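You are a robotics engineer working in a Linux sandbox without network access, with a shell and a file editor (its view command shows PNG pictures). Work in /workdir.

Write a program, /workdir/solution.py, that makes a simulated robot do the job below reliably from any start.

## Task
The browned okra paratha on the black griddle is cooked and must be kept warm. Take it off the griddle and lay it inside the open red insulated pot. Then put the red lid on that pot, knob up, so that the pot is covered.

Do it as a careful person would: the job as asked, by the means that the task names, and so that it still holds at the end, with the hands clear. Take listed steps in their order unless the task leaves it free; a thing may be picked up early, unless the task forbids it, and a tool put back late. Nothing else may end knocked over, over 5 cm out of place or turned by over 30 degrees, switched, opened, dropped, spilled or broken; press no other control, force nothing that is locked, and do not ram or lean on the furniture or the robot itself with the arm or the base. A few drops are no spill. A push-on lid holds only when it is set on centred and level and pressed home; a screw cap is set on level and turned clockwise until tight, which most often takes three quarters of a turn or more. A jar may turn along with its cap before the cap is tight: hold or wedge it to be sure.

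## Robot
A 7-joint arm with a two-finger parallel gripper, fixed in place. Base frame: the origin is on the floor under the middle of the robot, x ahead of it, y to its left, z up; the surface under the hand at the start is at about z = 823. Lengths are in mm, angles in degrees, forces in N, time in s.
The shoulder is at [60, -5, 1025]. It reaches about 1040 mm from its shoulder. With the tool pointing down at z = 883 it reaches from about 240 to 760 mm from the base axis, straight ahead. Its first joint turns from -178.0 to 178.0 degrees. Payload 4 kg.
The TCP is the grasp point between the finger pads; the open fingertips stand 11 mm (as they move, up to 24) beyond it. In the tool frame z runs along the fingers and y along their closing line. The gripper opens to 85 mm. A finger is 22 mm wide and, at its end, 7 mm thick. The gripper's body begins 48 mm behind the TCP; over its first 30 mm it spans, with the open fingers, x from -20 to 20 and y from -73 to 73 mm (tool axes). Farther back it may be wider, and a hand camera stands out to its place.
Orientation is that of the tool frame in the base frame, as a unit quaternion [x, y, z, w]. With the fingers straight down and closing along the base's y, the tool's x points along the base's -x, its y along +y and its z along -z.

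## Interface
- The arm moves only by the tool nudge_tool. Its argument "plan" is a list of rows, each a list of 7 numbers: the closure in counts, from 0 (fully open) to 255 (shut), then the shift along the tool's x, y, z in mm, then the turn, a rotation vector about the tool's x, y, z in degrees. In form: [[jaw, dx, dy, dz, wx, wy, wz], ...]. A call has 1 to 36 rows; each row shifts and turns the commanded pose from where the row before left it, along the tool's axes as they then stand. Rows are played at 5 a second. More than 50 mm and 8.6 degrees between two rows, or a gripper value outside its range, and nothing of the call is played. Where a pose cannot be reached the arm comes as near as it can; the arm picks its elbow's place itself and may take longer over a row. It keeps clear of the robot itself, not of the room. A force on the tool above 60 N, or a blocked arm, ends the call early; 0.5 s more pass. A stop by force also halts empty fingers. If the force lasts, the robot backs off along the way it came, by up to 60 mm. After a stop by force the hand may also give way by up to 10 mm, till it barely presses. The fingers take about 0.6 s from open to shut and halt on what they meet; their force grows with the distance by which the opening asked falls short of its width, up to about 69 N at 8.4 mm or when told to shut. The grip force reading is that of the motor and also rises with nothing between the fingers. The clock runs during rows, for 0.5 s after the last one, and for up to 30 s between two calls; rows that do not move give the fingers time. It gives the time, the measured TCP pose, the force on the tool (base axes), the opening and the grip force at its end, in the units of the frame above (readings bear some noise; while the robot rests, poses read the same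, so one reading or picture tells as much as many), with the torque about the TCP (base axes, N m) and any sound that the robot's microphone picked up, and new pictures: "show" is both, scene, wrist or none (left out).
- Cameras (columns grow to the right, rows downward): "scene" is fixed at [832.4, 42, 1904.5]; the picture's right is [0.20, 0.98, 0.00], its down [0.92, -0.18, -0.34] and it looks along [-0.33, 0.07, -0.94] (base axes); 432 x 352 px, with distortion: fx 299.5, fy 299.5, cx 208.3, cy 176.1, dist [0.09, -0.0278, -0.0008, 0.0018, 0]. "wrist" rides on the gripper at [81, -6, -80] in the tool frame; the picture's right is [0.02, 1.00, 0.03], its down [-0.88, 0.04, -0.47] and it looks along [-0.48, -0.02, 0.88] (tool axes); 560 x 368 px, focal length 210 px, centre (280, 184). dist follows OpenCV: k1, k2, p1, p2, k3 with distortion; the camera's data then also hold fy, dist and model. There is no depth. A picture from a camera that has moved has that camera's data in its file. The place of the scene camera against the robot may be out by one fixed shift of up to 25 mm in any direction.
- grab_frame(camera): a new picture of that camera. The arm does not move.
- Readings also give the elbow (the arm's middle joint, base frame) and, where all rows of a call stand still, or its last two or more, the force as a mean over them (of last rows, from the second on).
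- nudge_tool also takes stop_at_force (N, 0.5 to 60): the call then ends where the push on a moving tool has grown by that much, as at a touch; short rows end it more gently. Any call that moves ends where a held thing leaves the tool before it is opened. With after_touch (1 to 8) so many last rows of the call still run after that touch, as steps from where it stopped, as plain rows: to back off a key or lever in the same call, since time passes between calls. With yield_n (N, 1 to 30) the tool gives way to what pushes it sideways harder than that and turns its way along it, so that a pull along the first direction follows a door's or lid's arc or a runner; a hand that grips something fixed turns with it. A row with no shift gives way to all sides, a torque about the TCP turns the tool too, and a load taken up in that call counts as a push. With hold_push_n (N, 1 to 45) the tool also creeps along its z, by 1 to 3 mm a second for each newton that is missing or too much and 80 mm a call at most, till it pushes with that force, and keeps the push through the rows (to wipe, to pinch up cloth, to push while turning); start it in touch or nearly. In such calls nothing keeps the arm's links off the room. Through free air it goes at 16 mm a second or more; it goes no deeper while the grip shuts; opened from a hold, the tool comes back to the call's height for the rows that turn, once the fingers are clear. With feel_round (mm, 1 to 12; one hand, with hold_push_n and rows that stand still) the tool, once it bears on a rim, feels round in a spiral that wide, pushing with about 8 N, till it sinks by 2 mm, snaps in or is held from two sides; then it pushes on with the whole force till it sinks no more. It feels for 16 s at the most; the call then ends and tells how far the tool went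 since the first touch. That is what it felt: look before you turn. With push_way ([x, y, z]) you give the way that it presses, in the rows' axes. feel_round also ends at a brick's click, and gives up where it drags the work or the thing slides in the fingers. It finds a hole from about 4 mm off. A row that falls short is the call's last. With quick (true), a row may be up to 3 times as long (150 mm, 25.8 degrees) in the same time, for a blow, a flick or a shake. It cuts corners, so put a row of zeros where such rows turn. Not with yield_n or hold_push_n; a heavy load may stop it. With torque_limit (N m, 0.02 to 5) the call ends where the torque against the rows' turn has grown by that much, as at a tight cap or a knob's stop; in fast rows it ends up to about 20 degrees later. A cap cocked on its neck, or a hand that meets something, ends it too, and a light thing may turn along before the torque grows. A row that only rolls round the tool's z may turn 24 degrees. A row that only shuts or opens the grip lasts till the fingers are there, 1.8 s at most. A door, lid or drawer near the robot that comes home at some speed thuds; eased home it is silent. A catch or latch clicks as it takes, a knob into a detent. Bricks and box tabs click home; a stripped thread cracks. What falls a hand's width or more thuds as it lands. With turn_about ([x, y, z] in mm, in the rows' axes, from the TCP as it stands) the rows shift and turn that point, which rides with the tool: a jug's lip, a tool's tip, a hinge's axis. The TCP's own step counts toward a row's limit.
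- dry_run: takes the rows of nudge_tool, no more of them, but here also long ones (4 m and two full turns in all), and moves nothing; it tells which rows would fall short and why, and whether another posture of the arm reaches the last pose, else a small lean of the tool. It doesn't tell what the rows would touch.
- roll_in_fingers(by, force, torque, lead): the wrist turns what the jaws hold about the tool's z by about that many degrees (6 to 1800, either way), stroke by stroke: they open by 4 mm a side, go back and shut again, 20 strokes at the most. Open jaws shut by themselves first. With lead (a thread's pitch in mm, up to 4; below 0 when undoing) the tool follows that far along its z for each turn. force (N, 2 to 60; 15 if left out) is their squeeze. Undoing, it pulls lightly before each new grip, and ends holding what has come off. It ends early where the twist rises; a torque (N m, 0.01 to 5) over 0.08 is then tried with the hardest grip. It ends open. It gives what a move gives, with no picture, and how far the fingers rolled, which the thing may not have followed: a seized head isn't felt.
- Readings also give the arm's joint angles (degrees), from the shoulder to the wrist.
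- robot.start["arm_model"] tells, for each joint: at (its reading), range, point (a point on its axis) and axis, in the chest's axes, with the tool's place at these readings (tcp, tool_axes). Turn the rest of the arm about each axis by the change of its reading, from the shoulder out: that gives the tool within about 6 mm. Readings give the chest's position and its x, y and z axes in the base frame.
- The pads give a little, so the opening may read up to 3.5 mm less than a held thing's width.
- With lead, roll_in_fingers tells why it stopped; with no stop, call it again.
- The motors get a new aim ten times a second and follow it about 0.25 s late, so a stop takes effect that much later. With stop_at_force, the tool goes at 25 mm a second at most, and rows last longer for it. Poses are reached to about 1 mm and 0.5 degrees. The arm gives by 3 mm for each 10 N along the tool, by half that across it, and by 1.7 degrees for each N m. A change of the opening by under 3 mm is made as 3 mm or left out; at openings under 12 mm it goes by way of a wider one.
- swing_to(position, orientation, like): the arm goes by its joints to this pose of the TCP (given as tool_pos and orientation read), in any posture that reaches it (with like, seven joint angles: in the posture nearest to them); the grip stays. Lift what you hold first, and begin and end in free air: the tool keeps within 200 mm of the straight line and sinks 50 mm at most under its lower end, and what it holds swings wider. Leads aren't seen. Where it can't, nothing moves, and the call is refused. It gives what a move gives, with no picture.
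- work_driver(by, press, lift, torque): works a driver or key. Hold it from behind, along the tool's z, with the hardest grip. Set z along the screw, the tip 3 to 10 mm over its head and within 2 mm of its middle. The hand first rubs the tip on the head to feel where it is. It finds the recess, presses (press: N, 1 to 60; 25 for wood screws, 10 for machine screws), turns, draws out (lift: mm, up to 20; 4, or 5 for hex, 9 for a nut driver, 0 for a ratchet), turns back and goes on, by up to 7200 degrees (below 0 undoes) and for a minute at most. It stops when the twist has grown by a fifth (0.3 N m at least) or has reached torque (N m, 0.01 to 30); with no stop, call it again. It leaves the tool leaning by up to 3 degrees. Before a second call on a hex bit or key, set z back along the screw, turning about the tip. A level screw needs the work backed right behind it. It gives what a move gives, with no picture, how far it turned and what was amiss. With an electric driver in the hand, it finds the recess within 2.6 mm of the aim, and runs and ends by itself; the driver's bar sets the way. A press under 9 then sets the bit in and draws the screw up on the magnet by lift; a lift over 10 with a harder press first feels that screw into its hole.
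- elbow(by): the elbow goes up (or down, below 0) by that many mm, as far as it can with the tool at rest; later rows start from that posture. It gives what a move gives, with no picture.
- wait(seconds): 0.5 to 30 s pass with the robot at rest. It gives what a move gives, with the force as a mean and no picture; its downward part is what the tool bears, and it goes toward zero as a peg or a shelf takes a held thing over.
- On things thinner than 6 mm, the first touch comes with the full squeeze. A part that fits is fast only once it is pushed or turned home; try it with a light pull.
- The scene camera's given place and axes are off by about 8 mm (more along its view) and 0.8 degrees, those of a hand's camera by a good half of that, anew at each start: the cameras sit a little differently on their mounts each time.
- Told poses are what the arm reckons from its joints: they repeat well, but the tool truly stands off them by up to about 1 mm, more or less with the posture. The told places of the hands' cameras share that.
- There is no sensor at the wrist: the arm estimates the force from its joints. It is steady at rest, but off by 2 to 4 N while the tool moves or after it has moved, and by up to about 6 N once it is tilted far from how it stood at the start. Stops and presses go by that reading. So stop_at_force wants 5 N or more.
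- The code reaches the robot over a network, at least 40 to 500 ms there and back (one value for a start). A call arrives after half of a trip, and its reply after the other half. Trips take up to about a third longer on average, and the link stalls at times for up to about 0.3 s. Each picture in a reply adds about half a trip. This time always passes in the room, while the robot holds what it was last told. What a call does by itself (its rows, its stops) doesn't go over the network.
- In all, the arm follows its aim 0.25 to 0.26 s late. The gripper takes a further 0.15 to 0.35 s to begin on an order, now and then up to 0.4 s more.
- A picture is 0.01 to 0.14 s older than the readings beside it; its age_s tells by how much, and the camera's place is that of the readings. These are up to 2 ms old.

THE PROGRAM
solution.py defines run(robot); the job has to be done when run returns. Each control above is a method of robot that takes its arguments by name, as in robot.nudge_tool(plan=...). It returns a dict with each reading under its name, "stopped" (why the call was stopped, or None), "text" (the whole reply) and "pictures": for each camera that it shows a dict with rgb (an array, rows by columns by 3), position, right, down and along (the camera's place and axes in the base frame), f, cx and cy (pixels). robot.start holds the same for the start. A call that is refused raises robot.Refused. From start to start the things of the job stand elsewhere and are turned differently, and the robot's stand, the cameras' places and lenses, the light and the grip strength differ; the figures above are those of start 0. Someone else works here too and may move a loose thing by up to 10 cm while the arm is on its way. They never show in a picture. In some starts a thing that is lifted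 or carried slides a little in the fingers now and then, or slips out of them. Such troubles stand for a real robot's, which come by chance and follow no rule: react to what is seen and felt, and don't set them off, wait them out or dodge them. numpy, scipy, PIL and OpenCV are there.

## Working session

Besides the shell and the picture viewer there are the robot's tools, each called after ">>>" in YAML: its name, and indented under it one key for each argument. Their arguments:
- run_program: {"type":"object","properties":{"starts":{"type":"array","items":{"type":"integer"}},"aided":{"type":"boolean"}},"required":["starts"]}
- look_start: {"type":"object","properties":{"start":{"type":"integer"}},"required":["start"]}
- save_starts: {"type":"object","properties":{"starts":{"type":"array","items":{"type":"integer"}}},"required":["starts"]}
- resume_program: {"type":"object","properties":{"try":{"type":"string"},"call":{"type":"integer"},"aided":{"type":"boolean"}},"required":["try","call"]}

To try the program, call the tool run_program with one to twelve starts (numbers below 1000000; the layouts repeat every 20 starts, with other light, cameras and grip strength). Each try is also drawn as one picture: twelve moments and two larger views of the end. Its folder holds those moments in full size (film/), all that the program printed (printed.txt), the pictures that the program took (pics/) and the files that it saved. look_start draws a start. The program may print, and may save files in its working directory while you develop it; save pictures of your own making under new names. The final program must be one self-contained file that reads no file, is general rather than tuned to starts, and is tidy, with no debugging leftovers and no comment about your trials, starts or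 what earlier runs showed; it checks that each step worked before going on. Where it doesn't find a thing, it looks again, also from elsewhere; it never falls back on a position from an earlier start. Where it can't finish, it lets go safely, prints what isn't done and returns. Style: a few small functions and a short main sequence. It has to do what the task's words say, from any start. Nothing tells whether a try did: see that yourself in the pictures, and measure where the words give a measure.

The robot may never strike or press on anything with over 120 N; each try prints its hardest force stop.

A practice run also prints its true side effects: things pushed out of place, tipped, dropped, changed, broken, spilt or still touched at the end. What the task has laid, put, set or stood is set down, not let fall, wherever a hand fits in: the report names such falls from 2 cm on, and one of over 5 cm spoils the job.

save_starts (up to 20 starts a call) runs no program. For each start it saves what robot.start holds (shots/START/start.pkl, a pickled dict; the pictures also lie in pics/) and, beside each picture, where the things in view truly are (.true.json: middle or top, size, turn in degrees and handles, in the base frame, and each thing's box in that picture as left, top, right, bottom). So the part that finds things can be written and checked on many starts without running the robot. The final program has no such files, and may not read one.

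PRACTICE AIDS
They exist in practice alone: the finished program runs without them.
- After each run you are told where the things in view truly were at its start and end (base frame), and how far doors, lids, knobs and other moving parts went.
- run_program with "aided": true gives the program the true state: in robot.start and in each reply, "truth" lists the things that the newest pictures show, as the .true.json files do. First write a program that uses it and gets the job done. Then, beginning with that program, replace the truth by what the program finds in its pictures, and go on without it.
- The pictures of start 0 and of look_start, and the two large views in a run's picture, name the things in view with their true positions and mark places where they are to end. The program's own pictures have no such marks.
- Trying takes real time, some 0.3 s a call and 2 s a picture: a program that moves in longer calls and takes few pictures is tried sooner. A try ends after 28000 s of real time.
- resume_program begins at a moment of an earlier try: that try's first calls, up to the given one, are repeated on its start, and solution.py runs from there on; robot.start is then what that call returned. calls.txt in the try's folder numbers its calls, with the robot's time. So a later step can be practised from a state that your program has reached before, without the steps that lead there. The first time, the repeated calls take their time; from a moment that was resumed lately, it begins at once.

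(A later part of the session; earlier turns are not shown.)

>>> run_program:
  starts: [110,111,112,113,114,115,116,117,118,119]
  aided: true

```text
start 110: the program ran to its end; ended at 193 s after 127 calls; force stops 0; side effects: none; picture: runs/018_start110/film.png
truly, at the start (base frame, mm): okra paratha middle [916.0, -126.0, 949.0]; casserole top [348.0, -133.0, 825.0], turned -90.0 degrees; casserole lid middle [327.0, 119.0, 835.0], turned -163.0 degrees; insulated bread casserole middle [348.0, -133.0, 852.0], turned -90.0 degrees; steel turner middle [513.0, 51.0, 825.0], turned -89.0 degrees
truly, at the end (base frame, mm): casserole lid middle [348.0, -132.0, 898.0], turned 163.0 degrees; steel turner middle [513.0, 51.0, 825.0], turned -89.0 degrees; steel flour plate middle [628.0, -352.0, 838.0], turned -88.0 degrees; right burner knob middle [746.0, -141.0, 892.0], turned to 0.0 degrees (shut 0.0, open 170.0)
truly, parts that move: right burner knob turns from 0 (shut) to 170 (open) degrees: 0 at the start, 0 to 0 on the way, 0 at the end; left burner knob turns from 0 (shut) to 170 (open) degrees: 0 at the start, 0 to 0 on the way, 0 at the end; lighter plunger slides from 0 (shut) to 14 (open) mm: -0 at the start, -0 to -0 on the way, -0 at the end
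Paratha: test: the held thing left the tool
Paratha: it is not in the fingers
Lid: test: the held thing left the tool
Done: the paratha is in the pot and the lid is on.

start 111: the program ran to its end; ended at 195 s after 122 calls; force stops 0; side effects: none; picture: runs/018_start111/film.png
truly, at the start (base frame, mm): okra paratha middle [871.0, -269.0, 956.0]; casserole top [264.0, -457.0, 831.0], turned -78.0 degrees; casserole lid middle [289.0, 106.0, 842.0], turned -105.0 degrees; insulated bread casserole middle [264.0, -457.0, 859.0], turned -78.0 degrees; left burner knob middle [735.0, 68.0, 898.0], turned to 0.0 degrees (shut 0.0, open 170.0); lighter plunger middle [584.0, 284.0, 834.0], slid to -0.0 (shut 0.0, open 14.0); steel turner middle [488.0, -106.0, 831.0], turned -95.0 degrees; gas lighter middle [596.0, 391.0, 834.0], turned -96.0 degrees
truly, at the end (base frame, mm): casserole lid middle [264.0, -457.0, 905.0], turned 173.0 degrees; insulated bread casserole middle [264.0, -457.0, 859.0], turned -78.0 degrees; steel flour plate middle [553.0, -449.0, 844.0], turned -96.0 degrees; steel turner middle [488.0, -106.0, 832.0], turned -95.0 degrees
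truly, parts that move: left burner knob turns from 0 (shut) to 170 (open) degrees: 0 at the start, 0 to 0 on the way, 0 at the end; lighter plunger slides from 0 (shut) to 14 (open) mm: -0 at the start, -0 to -0 on the way, -0 at the end; right burner knob turns from 0 (shut) to 170 (open) degrees: 0 at the start, 0 to 0 on the way, 0 at the end
Paratha: test: the held thing left the tool
Paratha: it is not in the fingers
Lid: test: the held thing left the tool
Done: the paratha is in the pot and the lid is on.

start 112: the program ran to its end; ended at 253 s after 166 calls; force stops 0; side effects: none; picture: runs/018_start112/film.png
truly, at the start (base frame, mm): okra paratha middle [659.0, -643.0, 956.0]; casserole top [103.0, -410.0, 831.0], turned -116.0 degrees; casserole lid middle [402.0, -38.0, 842.0], turned -63.0 degrees; insulated bread casserole middle [103.0, -410.0, 859.0], turned -116.0 degrees
truly, at the end (base frame, mm): casserole lid middle [103.0, -407.0, 905.0], turned -145.0 degrees; insulated bread casserole middle [103.0, -408.0, 859.0], turned -125.0 degrees; steel flour plate middle [296.0, -594.0, 844.0], turned -133.0 degrees; steel turner middle [465.0, -248.0, 832.0], turned -135.0 degrees; wooden rolling pin middle [312.0, -727.0, 844.0], turned -170.0 degrees
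truly, parts that move: right burner knob turns from 0 (shut) to 170 (open) degrees: 0 at the start, 0 to 0 on the way, 0 at the end; left burner knob turns from 0 (shut) to 170 (open) degrees: 0 at the start, 0 to 0 on the way, 0 at the end; lighter plunger slides from 0 (shut) to 14 (open) mm: -0 at the start, -0 to -0 on the way, -0 at the end
Paratha: test: the held thing left the tool
Paratha: it is not in the fingers
Lid: test: the held thing left the tool
Done: the paratha is in the pot and the lid is on.

start 113: the program ran to its end; ended at 188 s after 124 calls; force stops 0; side effects: none; picture: runs/018_start113/film.png
truly, at the start (base frame, mm): okra paratha middle [894.0, -154.0, 954.0]; casserole top [346.0, -342.0, 830.0], turned -105.0 degrees; casserole lid middle [292.0, 108.0, 840.0], turned 102.0 degrees; insulated bread casserole middle [346.0, -342.0, 857.0], turned -105.0 degrees; steel turner middle [502.0, 43.0, 830.0], turned -90.0 degrees; left burner knob middle [726.0, 168.0, 896.0], turned to 0.0 degrees (shut 0.0, open 170.0); lighter plunger middle [555.0, 368.0, 833.0], slid to -0.0 (shut 0.0, open 14.0)
truly, at the end (base frame, mm): casserole lid middle [345.0, -343.0, 903.0], turned 29.0 degrees; steel flour plate middle [595.0, -365.0, 842.0], turned -90.0 degrees; wooden rolling pin middle [697.0, -451.0, 842.0], turned -128.0 degrees
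truly, parts that move: left burner knob turns from 0 (shut) to 170 (open) degrees: 0 at the start, 0 to 0 on the way, 0 at the end; lighter plunger slides from 0 (shut) to 14 (open) mm: -0 at the start, -0 to -0 on the way, -0 at the end; right burner knob turns from 0 (shut) to 170 (open) degrees: 0 at the start, 0 to 0 on the way, 0 at the end
Paratha: test: the held thing left the tool
Paratha: it is not in the fingers
Lid: test: the held thing left the tool
Done: the paratha is in the pot and the lid is on.

start 114: the program ran to its end; ended at 253 s after 235 calls; force stops 0; side effects: none; picture: runs/018_start114/film.png
truly, at the start (base frame, mm): okra paratha middle [870.0, -250.0, 957.0]; casserole top [270.0, -384.0, 832.0], turned 83.0 degrees; casserole lid middle [323.0, 70.0, 843.0], turned -82.0 degrees; insulated bread casserole middle [270.0, -384.0, 860.0], turned 83.0 degrees; steel turner middle [539.0, -63.0, 832.0], turned -142.0 degrees
truly, at the end (base frame, mm): casserole lid middle [263.0, -385.0, 911.0], turned -160.0 degrees; insulated bread casserole middle [271.0, -384.0, 860.0], turned 83.0 degrees; steel flour plate middle [554.0, -437.0, 845.0], turned -95.0 degrees; steel turner middle [539.0, -63.0, 832.0], turned -142.0 degrees
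truly, parts that move: right burner knob turns from 0 (shut) to 170 (open) degrees: 0 at the start, 0 to 0 on the way, 0 at the end; left burner knob turns from 0 (shut) to 170 (open) degrees: 0 at the start, 0 to 0 on the way, 0 at the end; lighter plunger slides from 0 (shut) to 14 (open) mm: -0 at the start, -0 to -0 on the way, -0 at the end
Paratha: test: the held thing left the tool
Paratha: it is not in the fingers
Lid: test: the held thing left the tool
Lid: the lid does not lie still
Lid: the lid does not lie still
Lid: the lid does not lie still
Lid: the lid does not lie still
Not done: the pot is not covered (the lid could not be seated on the pot).

start 115: the program ran to its end; ended at 191 s after 145 calls; force stops 0; side effects: none; picture: runs/018_start115/film.png
truly, at the start (base frame, mm): okra paratha middle [881.0, -117.0, 943.0]; casserole top [266.0, -296.0, 818.0], turned -176.0 degrees; casserole lid middle [303.0, 239.0, 829.0], turned -18.0 degrees; insulated bread casserole middle [266.0, -296.0, 846.0], turned -176.0 degrees; steel flour plate middle [586.0, -334.0, 831.0], turned -89.0 degrees; steel turner middle [472.0, -8.0, 818.0], turned -86.0 degrees
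truly, at the end (base frame, mm): casserole lid middle [268.0, -296.0, 892.0], turned -124.0 degrees; insulated bread casserole middle [267.0, -296.0, 846.0], turned 166.0 degrees; steel turner middle [478.0, -3.0, 818.0], turned -87.0 degrees; steel flour plate middle [586.0, -334.0, 831.0], turned -89.0 degrees; top utensil drawer middle [401.0, -243.0, 671.0], slid to -0.0 (shut 0.0, open 475.0)
truly, parts that move: right burner knob turns from 0 (shut) to 170 (open) degrees: 0 at the start, 0 to 0 on the way, 0 at the end; left burner knob turns from 0 (shut) to 170 (open) degrees: 0 at the start, 0 to 0 on the way, 0 at the end; top utensil drawer slides from 0 (shut) to 475 (open) mm: -0 at the start, -0 to -0 on the way, -0 at the end; lighter plunger slides from 0 (shut) to 14 (open) mm: -0 at the start, -0 to -0 on the way, -0 at the end
Paratha: test: the held thing left the tool
Paratha: it is not in the fingers
Lid: test: the held thing left the tool
Done: the paratha is in the pot and the lid is on.

start 116: the program ran to its end; ended at 196 s after 112 calls; force stops 0; side effects: none; picture: runs/018_start116/film.png
truly, at the start (base frame, mm): okra paratha middle [501.0, -790.0, 952.0]; casserole top [21.0, -405.0, 828.0], turned -63.0 degrees; casserole lid middle [332.0, -145.0, 838.0], turned -128.0 degrees; insulated bread casserole middle [21.0, -405.0, 855.0], turned -63.0 degrees; steel turner middle [360.0, -434.0, 828.0], turned -138.0 degrees
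truly, at the end (base frame, mm): okra paratha middle [9.0, -518.0, 854.0]; casserole top [21.0, -405.0, 828.0], turned -63.0 degrees; casserole lid middle [332.0, -145.0, 838.0], turned -128.0 degrees; insulated bread casserole middle [21.0, -405.0, 855.0], turned -63.0 degrees; steel turner middle [360.0, -434.0, 828.0], turned -138.0 degrees; steel flour plate middle [145.0, -702.0, 840.0], turned -139.0 degrees
truly, parts that move: right burner knob turns from 0 (shut) to 170 (open) degrees: 0 at the start, 0 to 0 on the way, 0 at the end; left burner knob turns from 0 (shut) to 170 (open) degrees: 0 at the start, 0 to 0 on the way, 0 at the end
Paratha: test: the held thing left the tool
Paratha: it was moved
Not done: the paratha is not in the pot and the pot is not covered (the paratha could not be laid in the pot).

start 117: the program ran to its end; ended at 124 s after 88 calls; force stops 0; side effects: none; picture: runs/018_start117/film.png
truly, at the start (base frame, mm): okra paratha middle [917.0, -126.0, 959.0]; casserole top [317.0, -173.0, 835.0], turned -6.0 degrees; casserole lid middle [323.0, 105.0, 845.0], turned 96.0 degrees; insulated bread casserole middle [317.0, -173.0, 862.0], turned -6.0 degrees; steel turner middle [560.0, 5.0, 835.0], turned -133.0 degrees
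truly, at the end (base frame, mm): okra paratha middle [706.0, -198.0, 834.0]; casserole top [317.0, -173.0, 835.0], turned -6.0 degrees; casserole lid middle [323.0, 105.0, 845.0], turned 96.0 degrees; insulated bread casserole middle [317.0, -173.0, 862.0], turned -6.0 degrees; steel turner middle [560.0, 5.0, 835.0], turned -133.0 degrees; steel flour plate middle [618.0, -337.0, 847.0], turned -90.0 degrees
truly, parts that move: left burner knob turns from 0 (shut) to 170 (open) degrees: 0 at the start, 0 to 0 on the way, 0 at the end; right burner knob turns from 0 (shut) to 170 (open) degrees: 0 at the start, 0 to 0 on the way, 0 at the end; lighter plunger slides from 0 (shut) to 14 (open) mm: -0 at the start, -0 to -0 on the way, -0 at the end
Paratha: test: the held thing left the tool
Paratha: it is not in the fingers
Paratha: the paratha is not where it seemed to be
Paratha: the paratha is not where it seemed to be
Paratha: the paratha is not where it seemed to be
Not done: the paratha is not in the pot and the pot is not covered (the paratha could not be laid in the pot).

start 118: the program ran to its end; ended at 202 s after 126 calls; force stops 0; side effects: none; picture: runs/018_start118/film.png
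truly, at the start (base frame, mm): okra paratha middle [914.0, -95.0, 959.0]; casserole top [316.0, -278.0, 834.0], turned -42.0 degrees; casserole lid middle [341.0, 117.0, 845.0], turned -84.0 degrees; insulated bread casserole middle [316.0, -278.0, 862.0], turned -42.0 degrees
truly, at the end (base frame, mm): okra paratha middle [384.0, -342.0, 869.0]; casserole top [322.0, -285.0, 834.0], turned -41.0 degrees; casserole lid middle [341.0, 117.0, 845.0], turned -84.0 degrees; insulated bread casserole middle [322.0, -285.0, 862.0], turned -41.0 degrees; steel flour plate middle [608.0, -296.0, 847.0], turned -92.0 degrees; steel turner middle [549.0, 27.0, 834.0], turned -138.0 degrees
truly, parts that move: right burner knob turns from 0 (shut) to 170 (open) degrees: 0 at the start, 0 to 0 on the way, 0 at the end; left burner knob turns from 0 (shut) to 170 (open) degrees: 0 at the start, 0 to 0 on the way, 0 at the end
Paratha: test: the held thing left the tool
Not done: the paratha is not in the pot and the pot is not covered (the paratha could not be laid in the pot).

start 119: the program ran to its end; ended at 182 s after 89 calls; force stops 1, the hardest at 76 N; side effects: spilled 104 ml or g; casserole was pushed out of place; flour plate was pushed out of place; belan was pushed out of place; flour plate was dropped, not set down; something was spilt; picture: runs/018_start119/film.png
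truly, at the start (base frame, mm): okra paratha middle [879.0, -178.0, 951.0]; casserole top [281.0, -273.0, 826.0], turned 101.0 degrees; casserole lid middle [319.0, 325.0, 837.0], turned -87.0 degrees; insulated bread casserole middle [281.0, -273.0, 854.0], turned 101.0 degrees; steel turner middle [444.0, -37.0, 826.0], turned -50.0 degrees
truly, at the end (base frame, mm): okra paratha middle [257.0, -308.0, 827.0]; casserole top [349.0, -192.0, 826.0], turned 69.0 degrees; casserole lid middle [319.0, 325.0, 837.0], turned -87.0 degrees; insulated bread casserole middle [349.0, -192.0, 854.0], turned 69.0 degrees; steel turner middle [444.0, -37.0, 826.0], turned -50.0 degrees
truly, parts that move: right burner knob turns from 0 (shut) to 170 (open) degrees: 0 at the start, 0 to 0 on the way, 0 at the end; left burner knob turns from 0 (shut) to 170 (open) degrees: 0 at the start, 0 to 0 on the way, 0 at the end
Paratha: test: the held thing left the tool
Paratha: it is not in the fingers
Paratha: stopped in row 7: the held thing left the tool; the commanded pose is now the measured one
Paratha: it is not in the fingers
Paratha: stopped in row 5: the force on the tool passed its limit at 76 N (the readings are from after the stop); the commanded pose is now the measured one
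Not done: the paratha is not in the pot and the pot is not covered (the paratha could not be laid in the pot).
```

```bash
cd /workdir && python3 dev/summ.py 018
```

```text
start110 pinch 3.6/3.3 fz2.4 
     pick_paratha FAILED test: the held thing left the tool
     held:True('2.5', '0.1') held:False('2.5', '0.0') 
     lay_paratha FAILED it is not in the fingers
     inpot:False [567   7 124] top+130 pinch 2.5/9.5 fz3.5 held:True('2.5', '8.8') inpot:True [-5 -3  3] top+10 knob 27.4/16.9 fz17.1 
     seat_lid FAILED test: the held thing left the tool
     knob 27.4/19.4 fz19.0 twists 2
start111 pinch 2.5/6.5 fz3.1 
     pick_paratha FAILED test: the held thing left the tool
     held:True('2.8', '0.1') held:False('2.8', '0.1') 
     lay_paratha FAILED it is not in the fingers
     inpot:False [577 201 125] top+133 pinch 2.8/7.7 fz3.1 held:True('2.5', '6.8') inpot:True [-2 -3  2] top+10 knob 27.7/78.3 fz2.5 
     seat_lid FAILED test: the held thing left the tool
     knob 27.7/77.7 fz4.1 twists 0
start112 pinch 2.9/6.1 fz0.9 
     pick_paratha FAILED test: the held thing left the tool
     held:True('3.6', '0.1') held:False('3.6', '0.0') 
     lay_paratha FAILED it is not in the fingers
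     inpot:False [ 523 -209  126] top+143 pinch 3.6/5.3 fz0.7 held:True('3.2', '4.6') inpot:True [11  2  3] top+21 knob 27.7/23.5 fz5.2 
     seat_lid FAILED test: the held thing left the tool
     knob 27.4/22.4 fz3.5 knob 27.4/22.8 fz2.4 twists 8
start113 pinch 1.9/11.9 fz3.7 
     pick_paratha FAILED test: the held thing left the tool
     held:True('3.5', '0.0') held:False('3.5', '0.0') 
     lay_paratha FAILED it is not in the fingers
     inpot:False [532 191 124] top+131 pinch 2.6/19.2 fz1.3 held:True('2.9', '6.3') inpot:True [-4 -3  2] top+8 knob 26.9/73.9 fz5.2 
     seat_lid FAILED test: the held thing left the tool
     knob 27.2/74.9 fz-0.5 twists 1
start114 pinch 3.2/4.7 fz1.4 
     lay_paratha FAILED test: the held thing left the tool
     held:True('4.0', '0.6') held:False('4.0', '0.0') 
     lay_paratha FAILED it is not in the fingers
     inpot:False [255 -84   9] top+42 pinch 2.0/14.8 fz1.0 held:True('1.6', '13.0') inpot:True [ 21 -15   4] top+40 knob 27.2/77.6 fz0.6 
     seat_lid FAILED test: the held thing left the tool
     
     grasp_lid FAILED the lid does not lie still
     
     grasp_lid FAILED the lid does not lie still
     
     grasp_lid FAILED the lid does not lie still
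     
     grasp_lid FAILED the lid does not lie still
     
     cover_pot FAILED the lid could not be seated on the pot
     twists 0
start115 pinch 2.8/5.1 fz3.6 
     lay_paratha FAILED test: the held thing left the tool
     held:True('3.6', '0.1') held:False('3.6', '0.1') 
     lay_paratha FAILED it is not in the fingers
     inpot:False [  88 -135   -1] top+22 pinch 2.0/30.4 fz3.5 held:True('1.6', '29.1') inpot:True [ 8 -9  2] top+7 knob 27.2/72.6 fz3.0 
     seat_lid FAILED test: the held thing left the tool
     knob 27.2/59.9 fz4.0 twists 7
start116 pinch 2.9/5.1 fz0.3 
     lay_paratha FAILED test: the held thing left the tool
     held:True('3.1', '0.1') held:True('3.6', '0.0') inpot:False [ -13 -112   26] top+69 
     pick_paratha FAILED it was moved
     inpot:False [ -13 -112   26] top+69 pinch 0.0/71.6 fz2.6 held:True('0.0', '71.6') inpot:False [ -12 -114   26] top+69 pinch 0.7/0.0 fz1.5 held:True('0.7', '0.0') inpot:False [ -12 -113   26] top+69 
     move_paratha FAILED the paratha could not be laid in the pot
     twists 0
start117 pinch 3.5/3.7 fz0.9 
     lay_paratha FAILED test: the held thing left the tool
     held:True('4.0', '0.0') held:False('4.0', '0.1') 
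     lay_paratha FAILED it is not in the fingers
     inpot:False [389 -25  -1] top+35 
     find_paratha FAILED the paratha is not where it seemed to be
     inpot:False [389 -25  -1] top+35 
     find_paratha FAILED the paratha is not where it seemed to be
     inpot:False [389 -25  -1] top+35 
     find_paratha FAILED the paratha is not where it seemed to be
     inpot:False [389 -25  -1] top+35 
     move_paratha FAILED the paratha could not be laid in the pot
     twists 0
start118 pinch 2.9/5.9 fz1.8 held:True('2.9', '6.0') 
     lay_paratha FAILED test: the held thing left the tool
     held:True('3.6', '0.1') held:True('3.6', '0.0') inpot:False [ 60 -67  36] top+70 pinch 0.0/0.0 fz4.3 held:True('2.1', '0.1') inpot:False [ 64 -64  36] top+69 pinch 0.0/0.4 fz5.7 held:True('0.0', '0.8') inpot:False [ 68 -57  36] top+68 pinch 0.0/0.1 fz3.1 held:True('0.0', '0.0') inpot:False [ 62 -57  34] top+74 
     move_paratha FAILED the paratha could not be laid in the pot
     twists 0
start119 pinch 2.0/8.9 fz0.2 
     lay_paratha FAILED test: the held thing left the tool
     held:True('2.5', '0.0') held:False('2.5', '0.1') 
     lay_paratha FAILED it is not in the fingers
     inpot:False [389 -23  10] top+39 
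     pick_paratha FAILED stopped in row 7: the held thing left the tool; the commanded pose is now the measured one
     held:True('2.8', '0.0') held:False('2.8', '0.1') 
     lay_paratha FAILED it is not in the fingers
     inpot:False [391 -33  10] top+36 held:True('9.2', '85.4') 
     lay_paratha FAILED stopped in row 5: the force on the tool passed its limit at 76 N (the readings are from after the stop); the commanded pose is
     held:True('14.5', '85.5') 
     move_paratha FAILED the paratha could not be laid in the pot
     twists 0
```

View /workdir/pics/a.png

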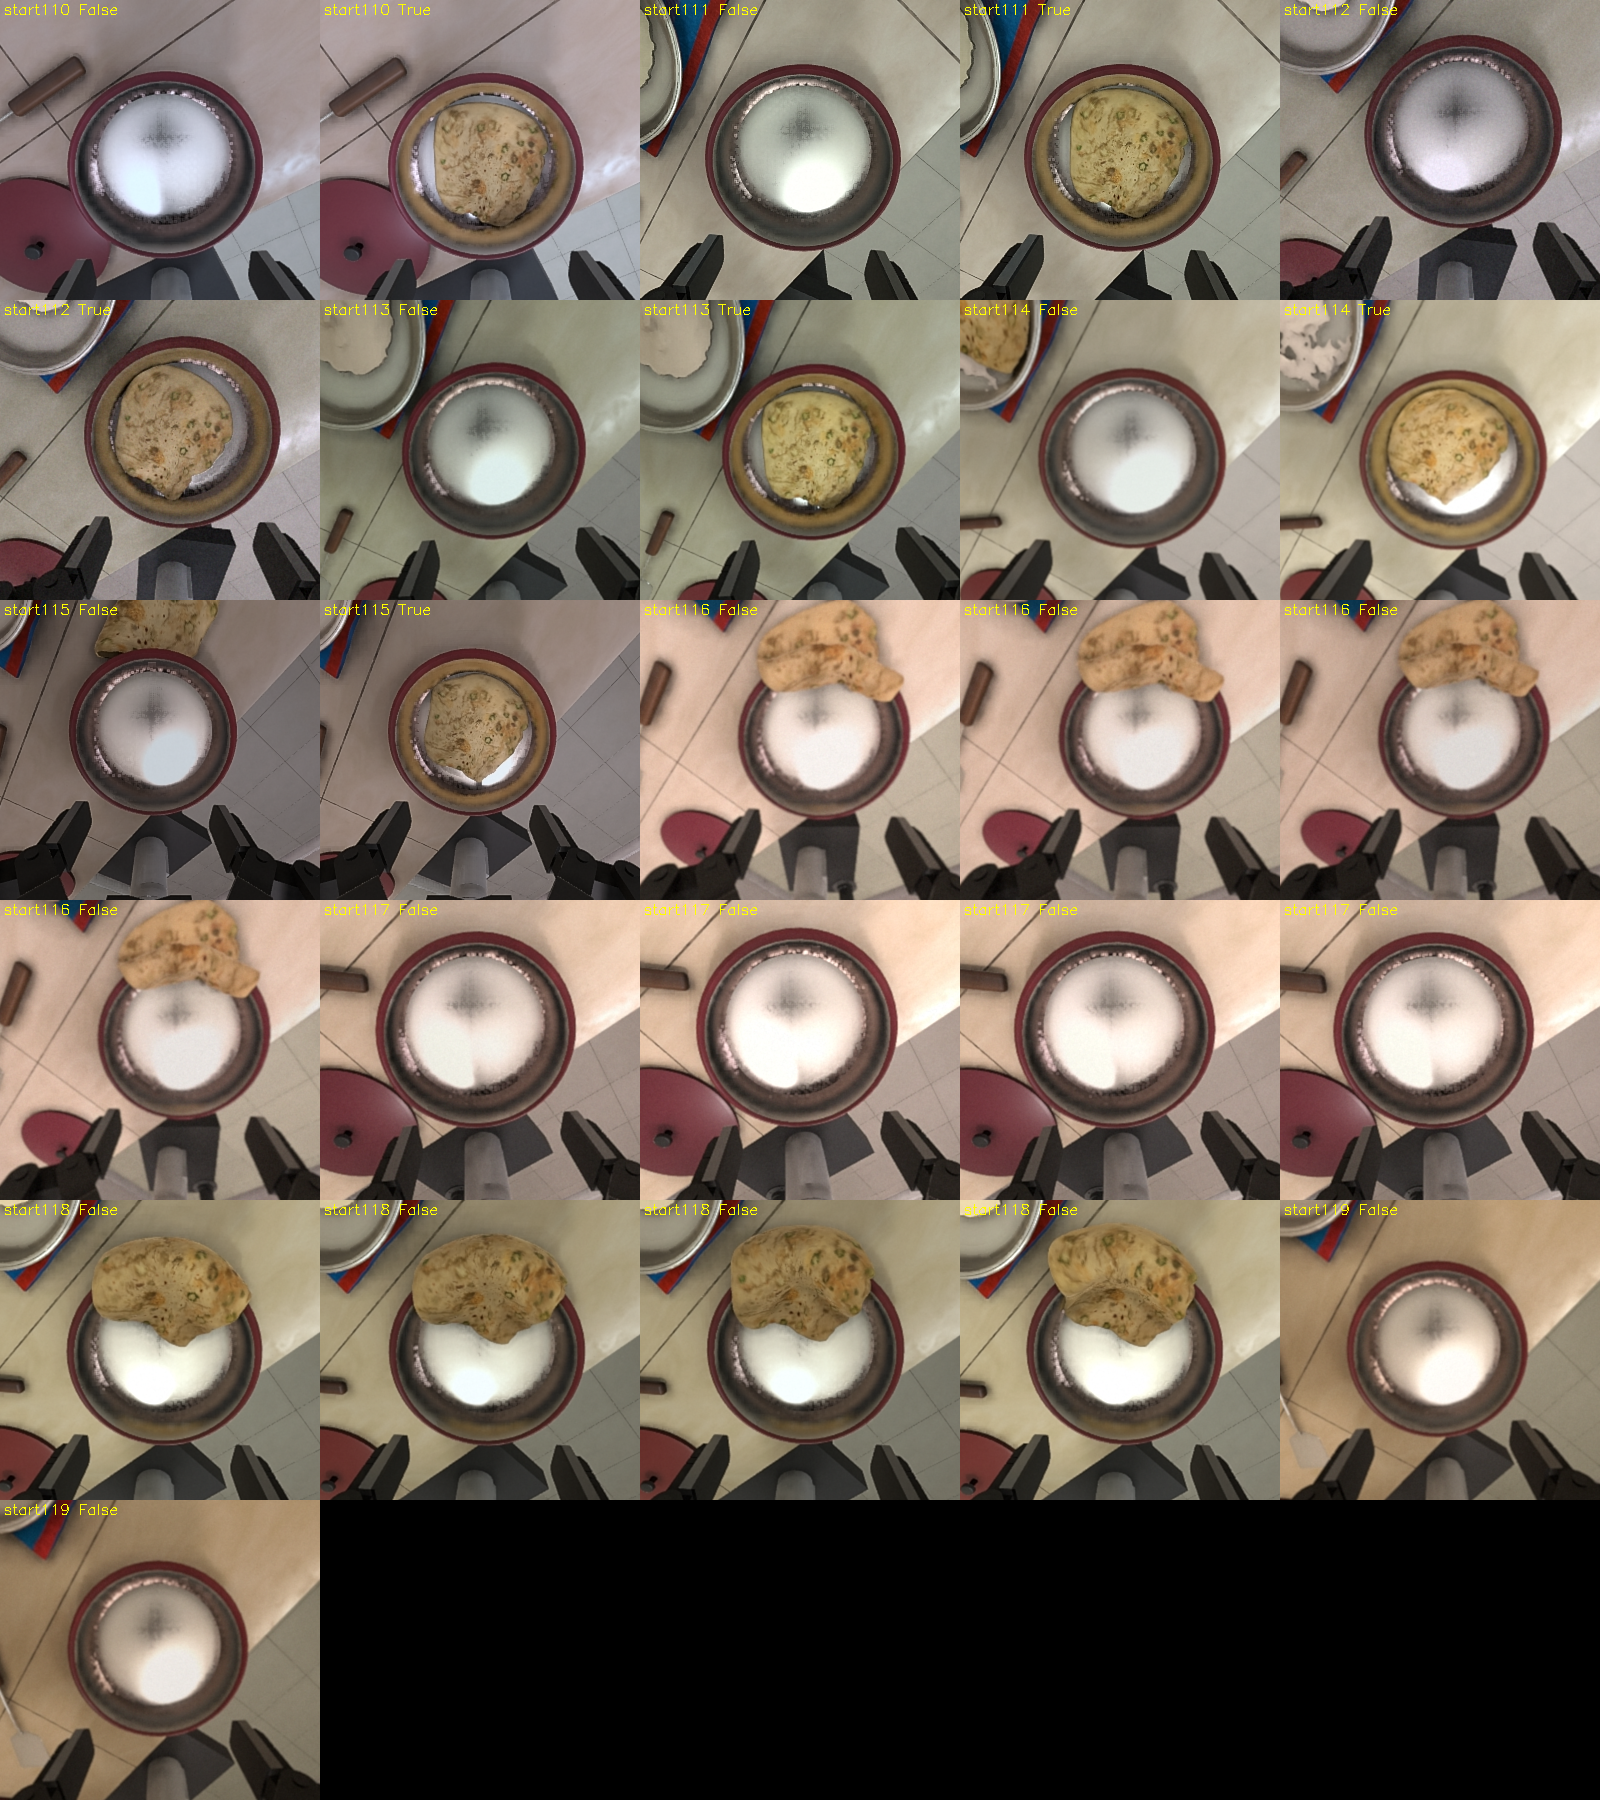

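View /workdir/runs/018_start119/film.png

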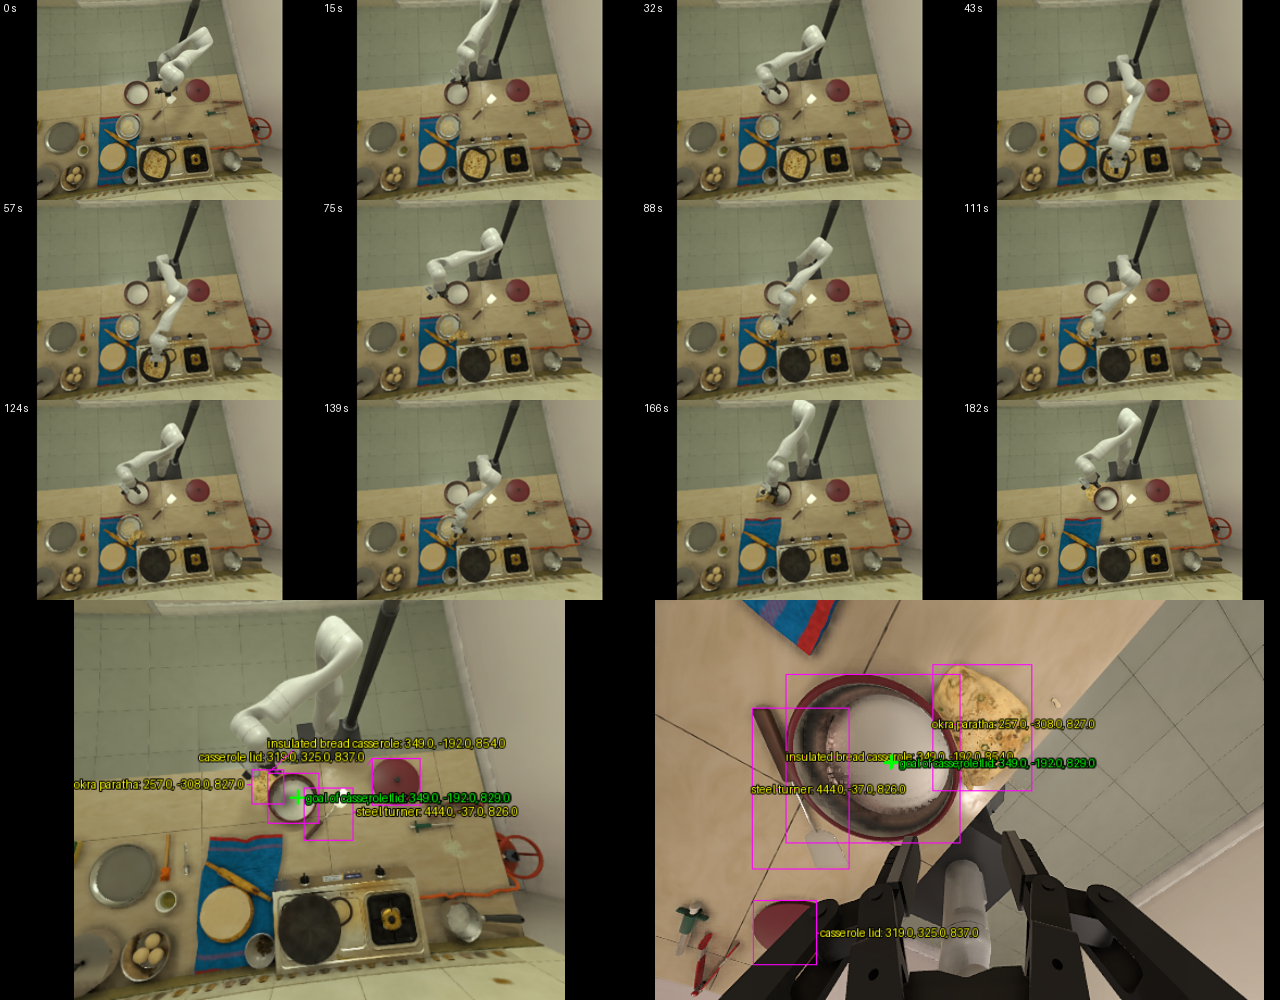

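```bash
cd /workdir && awk '/FAULT lid/{f=1} f' runs/018_start114/log.txt | cut -c1-170 | sed 's/ j \[.*//' | head -60
```

```text
!! FAULT lid
81 nudge 28  t 130.0 p [268.3, -383.8, 956.4] f [-0.6, 0.7, -3.3] w 27.2 77.9
82 nudge 3  t 131.6 p [268.6, -382.7, 956.6] f [-0.3, -1.1, -1.6] w 34.8 0.2
83 nudge 1  t 132.7 p [268.5, -382.7, 956.5] f [-0.3, -1.1, -1.6] w 18.0 0.5
  ## seat_lid FAILED test: the held thing left the tool
84 nudge 1  t 134.1 p [268.5, -382.7, 956.6] f [-0.3, -1.1, -1.6] w 50.0 0.0
85 nudge 3  t 135.2 p [268.8, -382.8, 987.1] f [-0.2, -0.8, -1.8] w 49.6 0.0
86 nudge 4  t 136.6 p [267.8, -382.8, 1080.1] f [-0.4, -1.0, -1.6] w 49.6 0.1
87 nudge 3  t 137.9 p [247.4, -344.0, 1158.0] f [-0.8, -0.3, -1.6] w 84.8 0.0
88 pic  <tha [ 291 -399  837] t873.0 y> <lid [ 263 -385  911] t3 y-160.0> <ole [ 271 -384  860] t0 y83.0>
  ## spot lid_score 0.85 [ 268.  -382.   902.3]
  ## spot lid_score 0.84 [ 268.  -382.   878.6]
  ## spot lid_score 0.71 [ 296.  -398.   854.9]
  ## spot lid_score 0.73 [ 296.  -406.   831.3]
  ## search  [ 268.  -382.   902.3]
89 nudge 2  t 139.1 p [267.4, -382.2, 1162.4] f [-0.2, 0.4, -1.3] w 84.8 0.0
90 pic  <tha [ 291 -399  837] t873.0 y> <lid [ 263 -385  911] t3 y-160.0> <ole [ 271 -384  860] t0 y83.0>
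91 nudge 3  t 140.4 p [268.3, -382.1, 1062.3] f [-1.2, -0.5, 0.6] w 84.8 0.1
92 pic  <tha [ 291 -399  837] t873.0 y> <lid [ 263 -385  911] t3 y-160.0> <ole [ 271 -384  860] t0 y83.0>
  ## spot lid_score 0.86 [ 268.  -382.   902.3]
  ## spot lid_score 0.86 [ 268.  -382.   902.3]
  ## spot lid_score 0.86 [ 268.  -382.   902.3]
  ## fit_lid  [ 264.3 -385.2  901.5] r118.5 tilt[ 0.5 -2.5] seen0.98
  ## fit_lid  [ 264.3 -385.2  901.5] r118.5 tilt[ 0.5 -2.5] seen0.98
  ## fit_lid  [ 264.3 -385.2  901.5] r118.5 tilt[ 0.5 -2.5] seen0.98
  ## fit_lid  [ 266.2 -384.5  900. ] r118.8 tilt[0. 0.] seen0.97
  ## find_lid  [ 266.2 -384.5  900. ] r118.8 tilt[0. 0.] seen0.97
93 nudge 2  t 141.8 p [265.7, -384.6, 999.6] f [-0.9, -0.4, -1.9] w 84.8 0.2
94 pic  <tha [ 291 -399  837] t873.0 y> <lid [ 263 -385  911] t3 y-160.0> <ole [ 271 -384  860] t0 y83.0>
  ## spot lid_score 0.91 [ 268. -378.  900.]
  ## fit_lid  [ 267.9 -384.7  900.4] r118.8 tilt[0. 0.] seen0.56
  ## fit_lid  [ 267.9 -384.7  900.5] r118.8 tilt[0. 0.] seen0.56
95 nudge 1  t 143.3 p [268.1, -384.5, 963.7] f [-0.8, 0.4, -0.4] w 50.0 0.1
96 pic  <tha [ 291 -399  837] t873.0 y> <lid [ 263 -385  911] t3 y-160.0> <ole [ 271 -384  860] t0 y83.0>
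  ## spot lid_score 0.82 [ 264.  -390.   900.4]
  ## fit_lid  [ 267.3 -384.2  900.5] r118.8 tilt[0. 0.] seen0.44
  ## fit_lid  [ 267.3 -384.2  900.5] r118.8 tilt[0. 0.] seen0.44
97 nudge 1 {'stop_at_force': 10} t 145.5 p [267.4, -384.2, 928.0] f [-0.2, -0.2, -1.6] w 50.0 0.1
98 pic  <tha [ 291 -399  837] t873.0 y> <lid [ 263 -385  911] t3 y-160.0> <ole [ 271 -384  860] t0 y83.0>
  ## spot lid_score 0.79 [ 276.  -386.   900.5]
  ## fit_lid  [ 266.3 -383.4  904.5] r118.8 tilt[0. 0.] seen0.35
  ## fit_lid  [ 266.3 -383.3  904.5] r118.8 tilt[0. 0.] seen0.35
99 nudge 1  t 146.4 p [266.9, -383.9, 964.3] f [0.6, 0.2, -1.1] w 50.0 0.0
100 nudge 1  t 147.7 p [266.3, -383.2, 1004.6] f [0.2, -0.9, -1.5] w 84.8 0.1
101 pic  <tha [ 291 -399  837] t873.0 y> <lid [ 263 -385  911] t3 y-160.0> <ole [ 271 -384  860] t0 y83.0>
  ## spot lid_score 0.91 [ 268.  -382.   904.5]
  ## fit_lid  [ 267.7 -384.5  900.3] r118.8 tilt[0. 0.] seen0.57
  ## fit_lid  [ 267.7 -384.5  900.3] r118.8 tilt[0. 0.] seen0.57
102 nudge 1  t 148.7 p [267.9, -385.1, 999.7] f [-1.0, 0.1, -0.5] w 84.8 0.1
103 pic  <tha [ 291 -399  837] t873.0 y> <lid [ 263 -385  911] t3 y-160.0> <ole [ 271 -384  860] t0 y83.0>
  ## spot lid_score 0.91 [ 268.  -378.   900.3]
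  ## fit_lid  [ 267.5 -384.7  900.6] r118.8 tilt[0. 0.] seen0.57
  ## fit_lid  [ 267.5 -384.7  900.6] r118.8 tilt[0. 0.] seen0.57
104 nudge 1  t 150.2 p [267.1, -384.3, 964.1] f [-0.7, -0.7, -0.7] w 50.0 0.1
105 pic  <tha [ 291 -399  837] t873.0 y> <lid [ 263 -385  911] t3 y-160.0> <ole [ 271 -384  860] t0 y83.0>
  ## spot lid_score 0.82 [ 264.  -390.   900.6]
  ## fit_lid  [ 267.3 -384.3  900.3] r118.8 tilt[0. 0.] seen0.44
  ## fit_lid  [ 267.3 -384.3  900.3] r118.8 tilt[0. 0.] seen0.44
106 nudge 1 {'stop_at_force': 10} t 152.4 p [267.3, -384.5, 928.0] f [0.2, 0.3, -1.0] w 50.0 0.1
107 pic  <tha [ 291 -399  837] t873.0 y> <lid [ 263 -385  911] t3 y-160.0> <ole [ 271 -384  860] t0 y83.0>
```

```bash
cd /workdir && awk '/FAULT par/{f=1} f' runs/018_start117/log.txt | grep -v nudge | cut -c1-150 | head -40; echo; awk '/FAULT lid/{f=1} f' runs/018_start115/log.txt | grep -v 'nudge' | cut -c1-130 | head -90
```

```text
!! FAULT par
  ## lay_paratha FAILED test: the held thing left the tool
32 pic  <tha [ 706 -198  835] t871.0 y> <lid [323 105 845] t0 y96.0> <ole [ 317 -173  862] t0 y-6.0>
  ## paratha_in_hand  True
35 pic  <tha [ 706 -198  834] t870.0 y> <lid [323 105 845] t0 y96.0> <ole [ 317 -173  862] t0 y-6.0>
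  ## paratha_in_hand  False
  ## lay_paratha FAILED it is not in the fingers
40 pic  <tha [ 706 -198  834] t870.0 y> <lid [323 105 845] t0 y96.0> <ole [ 317 -173  862] t0 y-6.0>
  ## pot_from_above  [ 316.6 -172.7  895.3] r115.7 tilt[0. 0.] seen0.77
  ## paratha_in_pot  False
42 pic  <tha [ 706 -198  834] t870.0 y> <lid [323 105 845] t0 y96.0> <ole [ 317 -173  862] t0 y-6.0>
  ## spot paratha_score 0.06 [ 624.  -182.   889.3]
44 pic  <tha [ 706 -198  834] t870.0 y> <lid [323 105 845] t0 y96.0> <ole [ 317 -173  862] t0 y-6.0>
  ## spot paratha_score 0.50 [ 696.  -190.   889.3]
46 pic  <tha [ 706 -198  834] t870.0 y> <lid [323 105 845] t0 y96.0> <ole [ 317 -173  862] t0 y-6.0>
  ## spot paratha_score 0.66 [904.   82.  889.3]
  ## search  [904.   82.  889.3]
48 pic  <tha [ 706 -198  834] t870.0 y> <lid [323 105 845] t0 y96.0> <ole [ 317 -173  862] t0 y-6.0>
50 pic  <tha [ 706 -198  834] t870.0 y> <lid [323 105 845] t0 y96.0> <ole [ 317 -173  862] t0 y-6.0>
  ## find_paratha FAILED the paratha is not where it seemed to be
55 pic  <tha [ 706 -198  834] t870.0 y> <lid [323 105 845] t0 y96.0> <ole [ 317 -173  862] t0 y-6.0>
  ## pot_from_above  [ 316.5 -173.   895.3] r115.7 tilt[0. 0.] seen0.79
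  ## paratha_in_pot  False
57 pic  <tha [ 706 -198  834] t870.0 y> <lid [323 105 845] t0 y96.0> <ole [ 317 -173  862] t0 y-6.0>
  ## spot paratha_score 0.60 [ 724.  -194.   889.3]
  ## search  [ 724.  -194.   889.3]
59 pic  <tha [ 706 -198  834] t870.0 y> <lid [323 105 845] t0 y96.0> <ole [ 317 -173  862] t0 y-6.0>
61 pic  <tha [ 706 -198  834] t870.0 y> <lid [323 105 845] t0 y96.0> <ole [ 317 -173  862] t0 y-6.0>
  ## find_paratha FAILED the paratha is not where it seemed to be
66 pic  <tha [ 706 -198  834] t870.0 y> <lid [323 105 845] t0 y96.0> <ole [ 317 -173  862] t0 y-6.0>
  ## pot_from_above  [ 316.8 -172.9  895.3] r115.7 tilt[0. 0.] seen0.79
  ## paratha_in_pot  False
68 pic  <tha [ 706 -198  834] t870.0 y> <lid [323 105 845] t0 y96.0> <ole [ 317 -173  862] t0 y-6.0>
  ## spot paratha_score 0.49 [ 696.  -186.   889.3]
70 pic  <tha [ 706 -198  834] t870.0 y> <lid [323 105 845] t0 y96.0> <ole [ 317 -173  862] t0 y-6.0>
  ## spot paratha_score 0.52 [ 712.  -198.   889.3]
72 pic  <tha [ 706 -198  834] t870.0 y> <lid [323 105 845] t0 y96.0> <ole [ 317 -173  862] t0 y-6.0>
  ## spot paratha_score 0.07 [ 624.  -182.   889.3]
74 pic  <tha [ 706 -198  834] t870.0 y> <lid [323 105 845] t0 y96.0> <ole [ 317 -173  862] t0 y-6.0>
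  ## spot paratha_score 0.54 [ 696.  -190.   889.3]

!! FAULT lid
  ## seat_lid FAILED test: the held thing left the tool
100 pic  <tha [ 274 -305  821] t826.0 y> <lid [ 398 -108  834] t3 y-78.0> <ole [ 266 -296  846] t0 y-176.0>
  ## spot lid_score 0.72 [ 392.  -114.   887.9]
  ## spot lid_score 0.80 [ 396.  -110.   864.2]
  ## spot lid_score 0.86 [ 400.  -106.   840.6]
  ## spot lid_score 0.87 [ 408.  -106.   816.9]
  ## search  [ 408.  -106.   816.9]
102 pic  <tha [ 274 -305  821] t826.0 y> <lid [ 398 -108  834] t3 y-78.0> <ole [ 266 -296  846] t0 y-176.0>
104 pic  <tha [ 274 -305  821] t826.0 y> <lid [ 398 -108  834] t3 y-78.0> <ole [ 266 -296  846] t0 y-176.0>
  ## spot lid_score 0.83 [ 404.  -102.   816.9]
  ## spot lid_score 0.83 [ 404.  -102.   816.9]
  ## spot lid_score 0.83 [ 404.  -102.   816.9]
  ## fit_lid  [ 398.6 -107.2  822.5] r119.1 tilt[ 1.3 -3.1] seen0.83
  ## fit_lid  [ 398.6 -107.1  822.5] r119.1 tilt[ 1.3 -3.1] seen0.83
  ## fit_lid  [ 398.6 -107.1  822.5] r119.1 tilt[ 1.3 -3.1] seen0.84
  ## find_lid  [ 398.6 -107.1  822.5] r119.1 tilt[ 1.3 -3.1] seen0.84
106 pic  <tha [ 274 -305  821] t826.0 y> <lid [ 398 -108  834] t3 y-78.0> <ole [ 266 -296  846] t0 y-176.0>
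  ## spot lid_score 0.87 [ 408.  -102.   822.5]
  ## fit_lid  [ 398.4 -107.5  823. ] r119.1 tilt[ 1.3 -3.1] seen0.72
  ## fit_lid  [ 398.4 -107.5  823. ] r119.1 tilt[ 1.3 -3.1] seen0.72
108 pic  <tha [ 274 -305  821] t826.0 y> <lid [ 398 -108  834] t3 y-78.0> <ole [ 266 -296  846] t0 y-176.0>
  ## spot lid_score 0.78 [ 408. -102.  823.]
  ## fit_lid  [ 398.3 -107.6  822.8] r119.1 tilt[ 1.3 -3.1] seen0.54
  ## fit_lid  [ 398.3 -107.6  822.8] r119.1 tilt[ 1.3 -3.1] seen0.54
110 pic  <tha [ 274 -305  821] t826.0 y> <lid [ 398 -108  834] t3 y-78.0> <ole [ 266 -296  846] t0 y-176.0>
  ## spot lid_score 0.73 [ 408.  -102.   822.8]
  ## fit_lid  [ 398.1 -107.8  823.2] r119.1 tilt[ 1.3 -3.1] seen0.43
  ## fit_lid  [ 398.1 -107.8  823.2] r119.1 tilt[ 1.3 -3.1] seen0.43
  ## grasp_lid  [ 398.1 -107.8  823.2] r119.1 tilt[ 1.3 -3.1] seen0.43
113 pic  <tha [ 271 -310  821] t826.0 y> <lid [ 398 -109  930] t3 y-78.0> <ole [ 264 -301  846] t0 y-177.0>
  ## fit_lid  [ 397.8 -108.4  919.2] r119.1 tilt[ 1.2 -3.1] seen0.44
115 pic  <tha [ 271 -310  821] t826.0 y> <lid [ 267 -295  925] t0 y-116.0> <ole [ 264 -301  846] t0 y-177.0>
  ## fit_lid  [ 266.5 -294.7  913.4] r119.1 tilt[-0.2 -0.2] seen0.46
117 pic  <tha [ 271 -310  821] t826.0 y> <lid [ 268 -296  911] t0 y-116.0> <ole [ 264 -301  846] t0 y-177.0>
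  ## fit_lid  [ 267.6 -296.3  899.9] r119.1 tilt[ 0.1 -0.1] seen0.47
119 pic  <tha [ 271 -310  821] t826.0 y> <lid [ 266 -296  906] t0 y-116.0> <ole [ 264 -301  846] t0 y-177.0>
  ## fit_lid  [ 265.8 -295.3  895.1] r119.1 tilt[ 0.1 -0.1] seen0.45
121 pic  <tha [ 271 -310  821] t826.0 y> <lid [ 268 -295  905] t0 y-116.0> <ole [ 264 -301  846] t0 y-177.0>
  ## fit_lid  [ 267.2 -294.7  893.4] r119.1 tilt[-0.1  0.2] seen0.47
123 pic  <tha [ 271 -310  821] t826.0 y> <lid [ 268 -296  899] t0 y-116.0> <ole [ 263 -300  846] t0 y-177.0>
  ## fit_lid  [ 267.6 -295.7  887.7] r119.1 tilt[-0.1  0.2] seen0.47
  ## is_seated  False
125 pic  <tha [ 272 -307  821] t826.0 y> <lid [ 267 -296  898] t1 y-108.0> <ole [ 263 -299  846] t0 y-171.0>
  ## fit_lid  [ 266.8 -295.6  887.1] r119.1 tilt[-0.7  0.6] seen0.46
  ## is_seated  False
127 pic  <tha [ 274 -306  821] t826.0 y> <lid [ 267 -296  898] t1 y-100.0> <ole [ 264 -299  846] t0 y-164.0>
  ## fit_lid  [ 267.3 -296.   887.2] r119.1 tilt[-0.4  0.8] seen0.47
  ## is_seated  False
129 pic  <tha [ 273 -307  821] t826.0 y> <lid [ 268 -296  898] t1 y-108.0> <ole [ 264 -298  846] t0 y-171.0>
  ## fit_lid  [ 267.4 -296.   887.2] r119.1 tilt[-0.4  0.8] seen0.47
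  ## is_seated  False
131 pic  <tha [ 272 -307  821] t826.0 y> <lid [ 267 -296  898] t1 y-116.0> <ole [ 264 -297  846] t0 y-179.0>
  ## fit_lid  [ 266.9 -295.4  886.8] r119.1 tilt[-0.5  0.7] seen0.47
  ## is_seated  False
133 pic  <tha [ 270 -308  821] t826.0 y> <lid [ 267 -296  898] t1 y-124.0> <ole [ 264 -297  846] t0 y173.0>
  ## fit_lid  [ 266.6 -295.9  887.3] r119.1 tilt[-0.2  0.9] seen0.47
  ## is_seated  False
135 pic  <tha [ 269 -307  821] t826.0 y> <lid [ 266 -296  897] t1 y-132.0> <ole [ 265 -296  846] t0 y165.0>
  ## fit_lid  [ 266.  -294.9  886.1] r119.1 tilt[-0.4  1.1] seen0.42
  ## is_seated  False
137 pic  <tha [ 272 -307  821] t826.0 y> <lid [ 268 -296  893] t1 y-124.0> <ole [ 267 -296  846] t0 y166.0>
  ## fit_lid  [ 267.7 -295.8  881.3] r119.1 tilt[-0.3  0.3] seen0.47
  ## is_seated  True
  ## seat_lid  [ 267.7 -295.8  881.3] r119.1 tilt[-0.3  0.3] seen0.47
  ## is_seated  True
142 pic  <tha [ 272 -307  821] t826.0 y> <lid [ 268 -296  892] t0 y-124.0> <ole [ 267 -296  846] t0 y166.0>
  ## fit_lid  [ 268.3 -295.   879.7] r119.1 tilt[-0.  -0.1] seen0.84
  ## is_seated  True
  ## cover_pot  None
```

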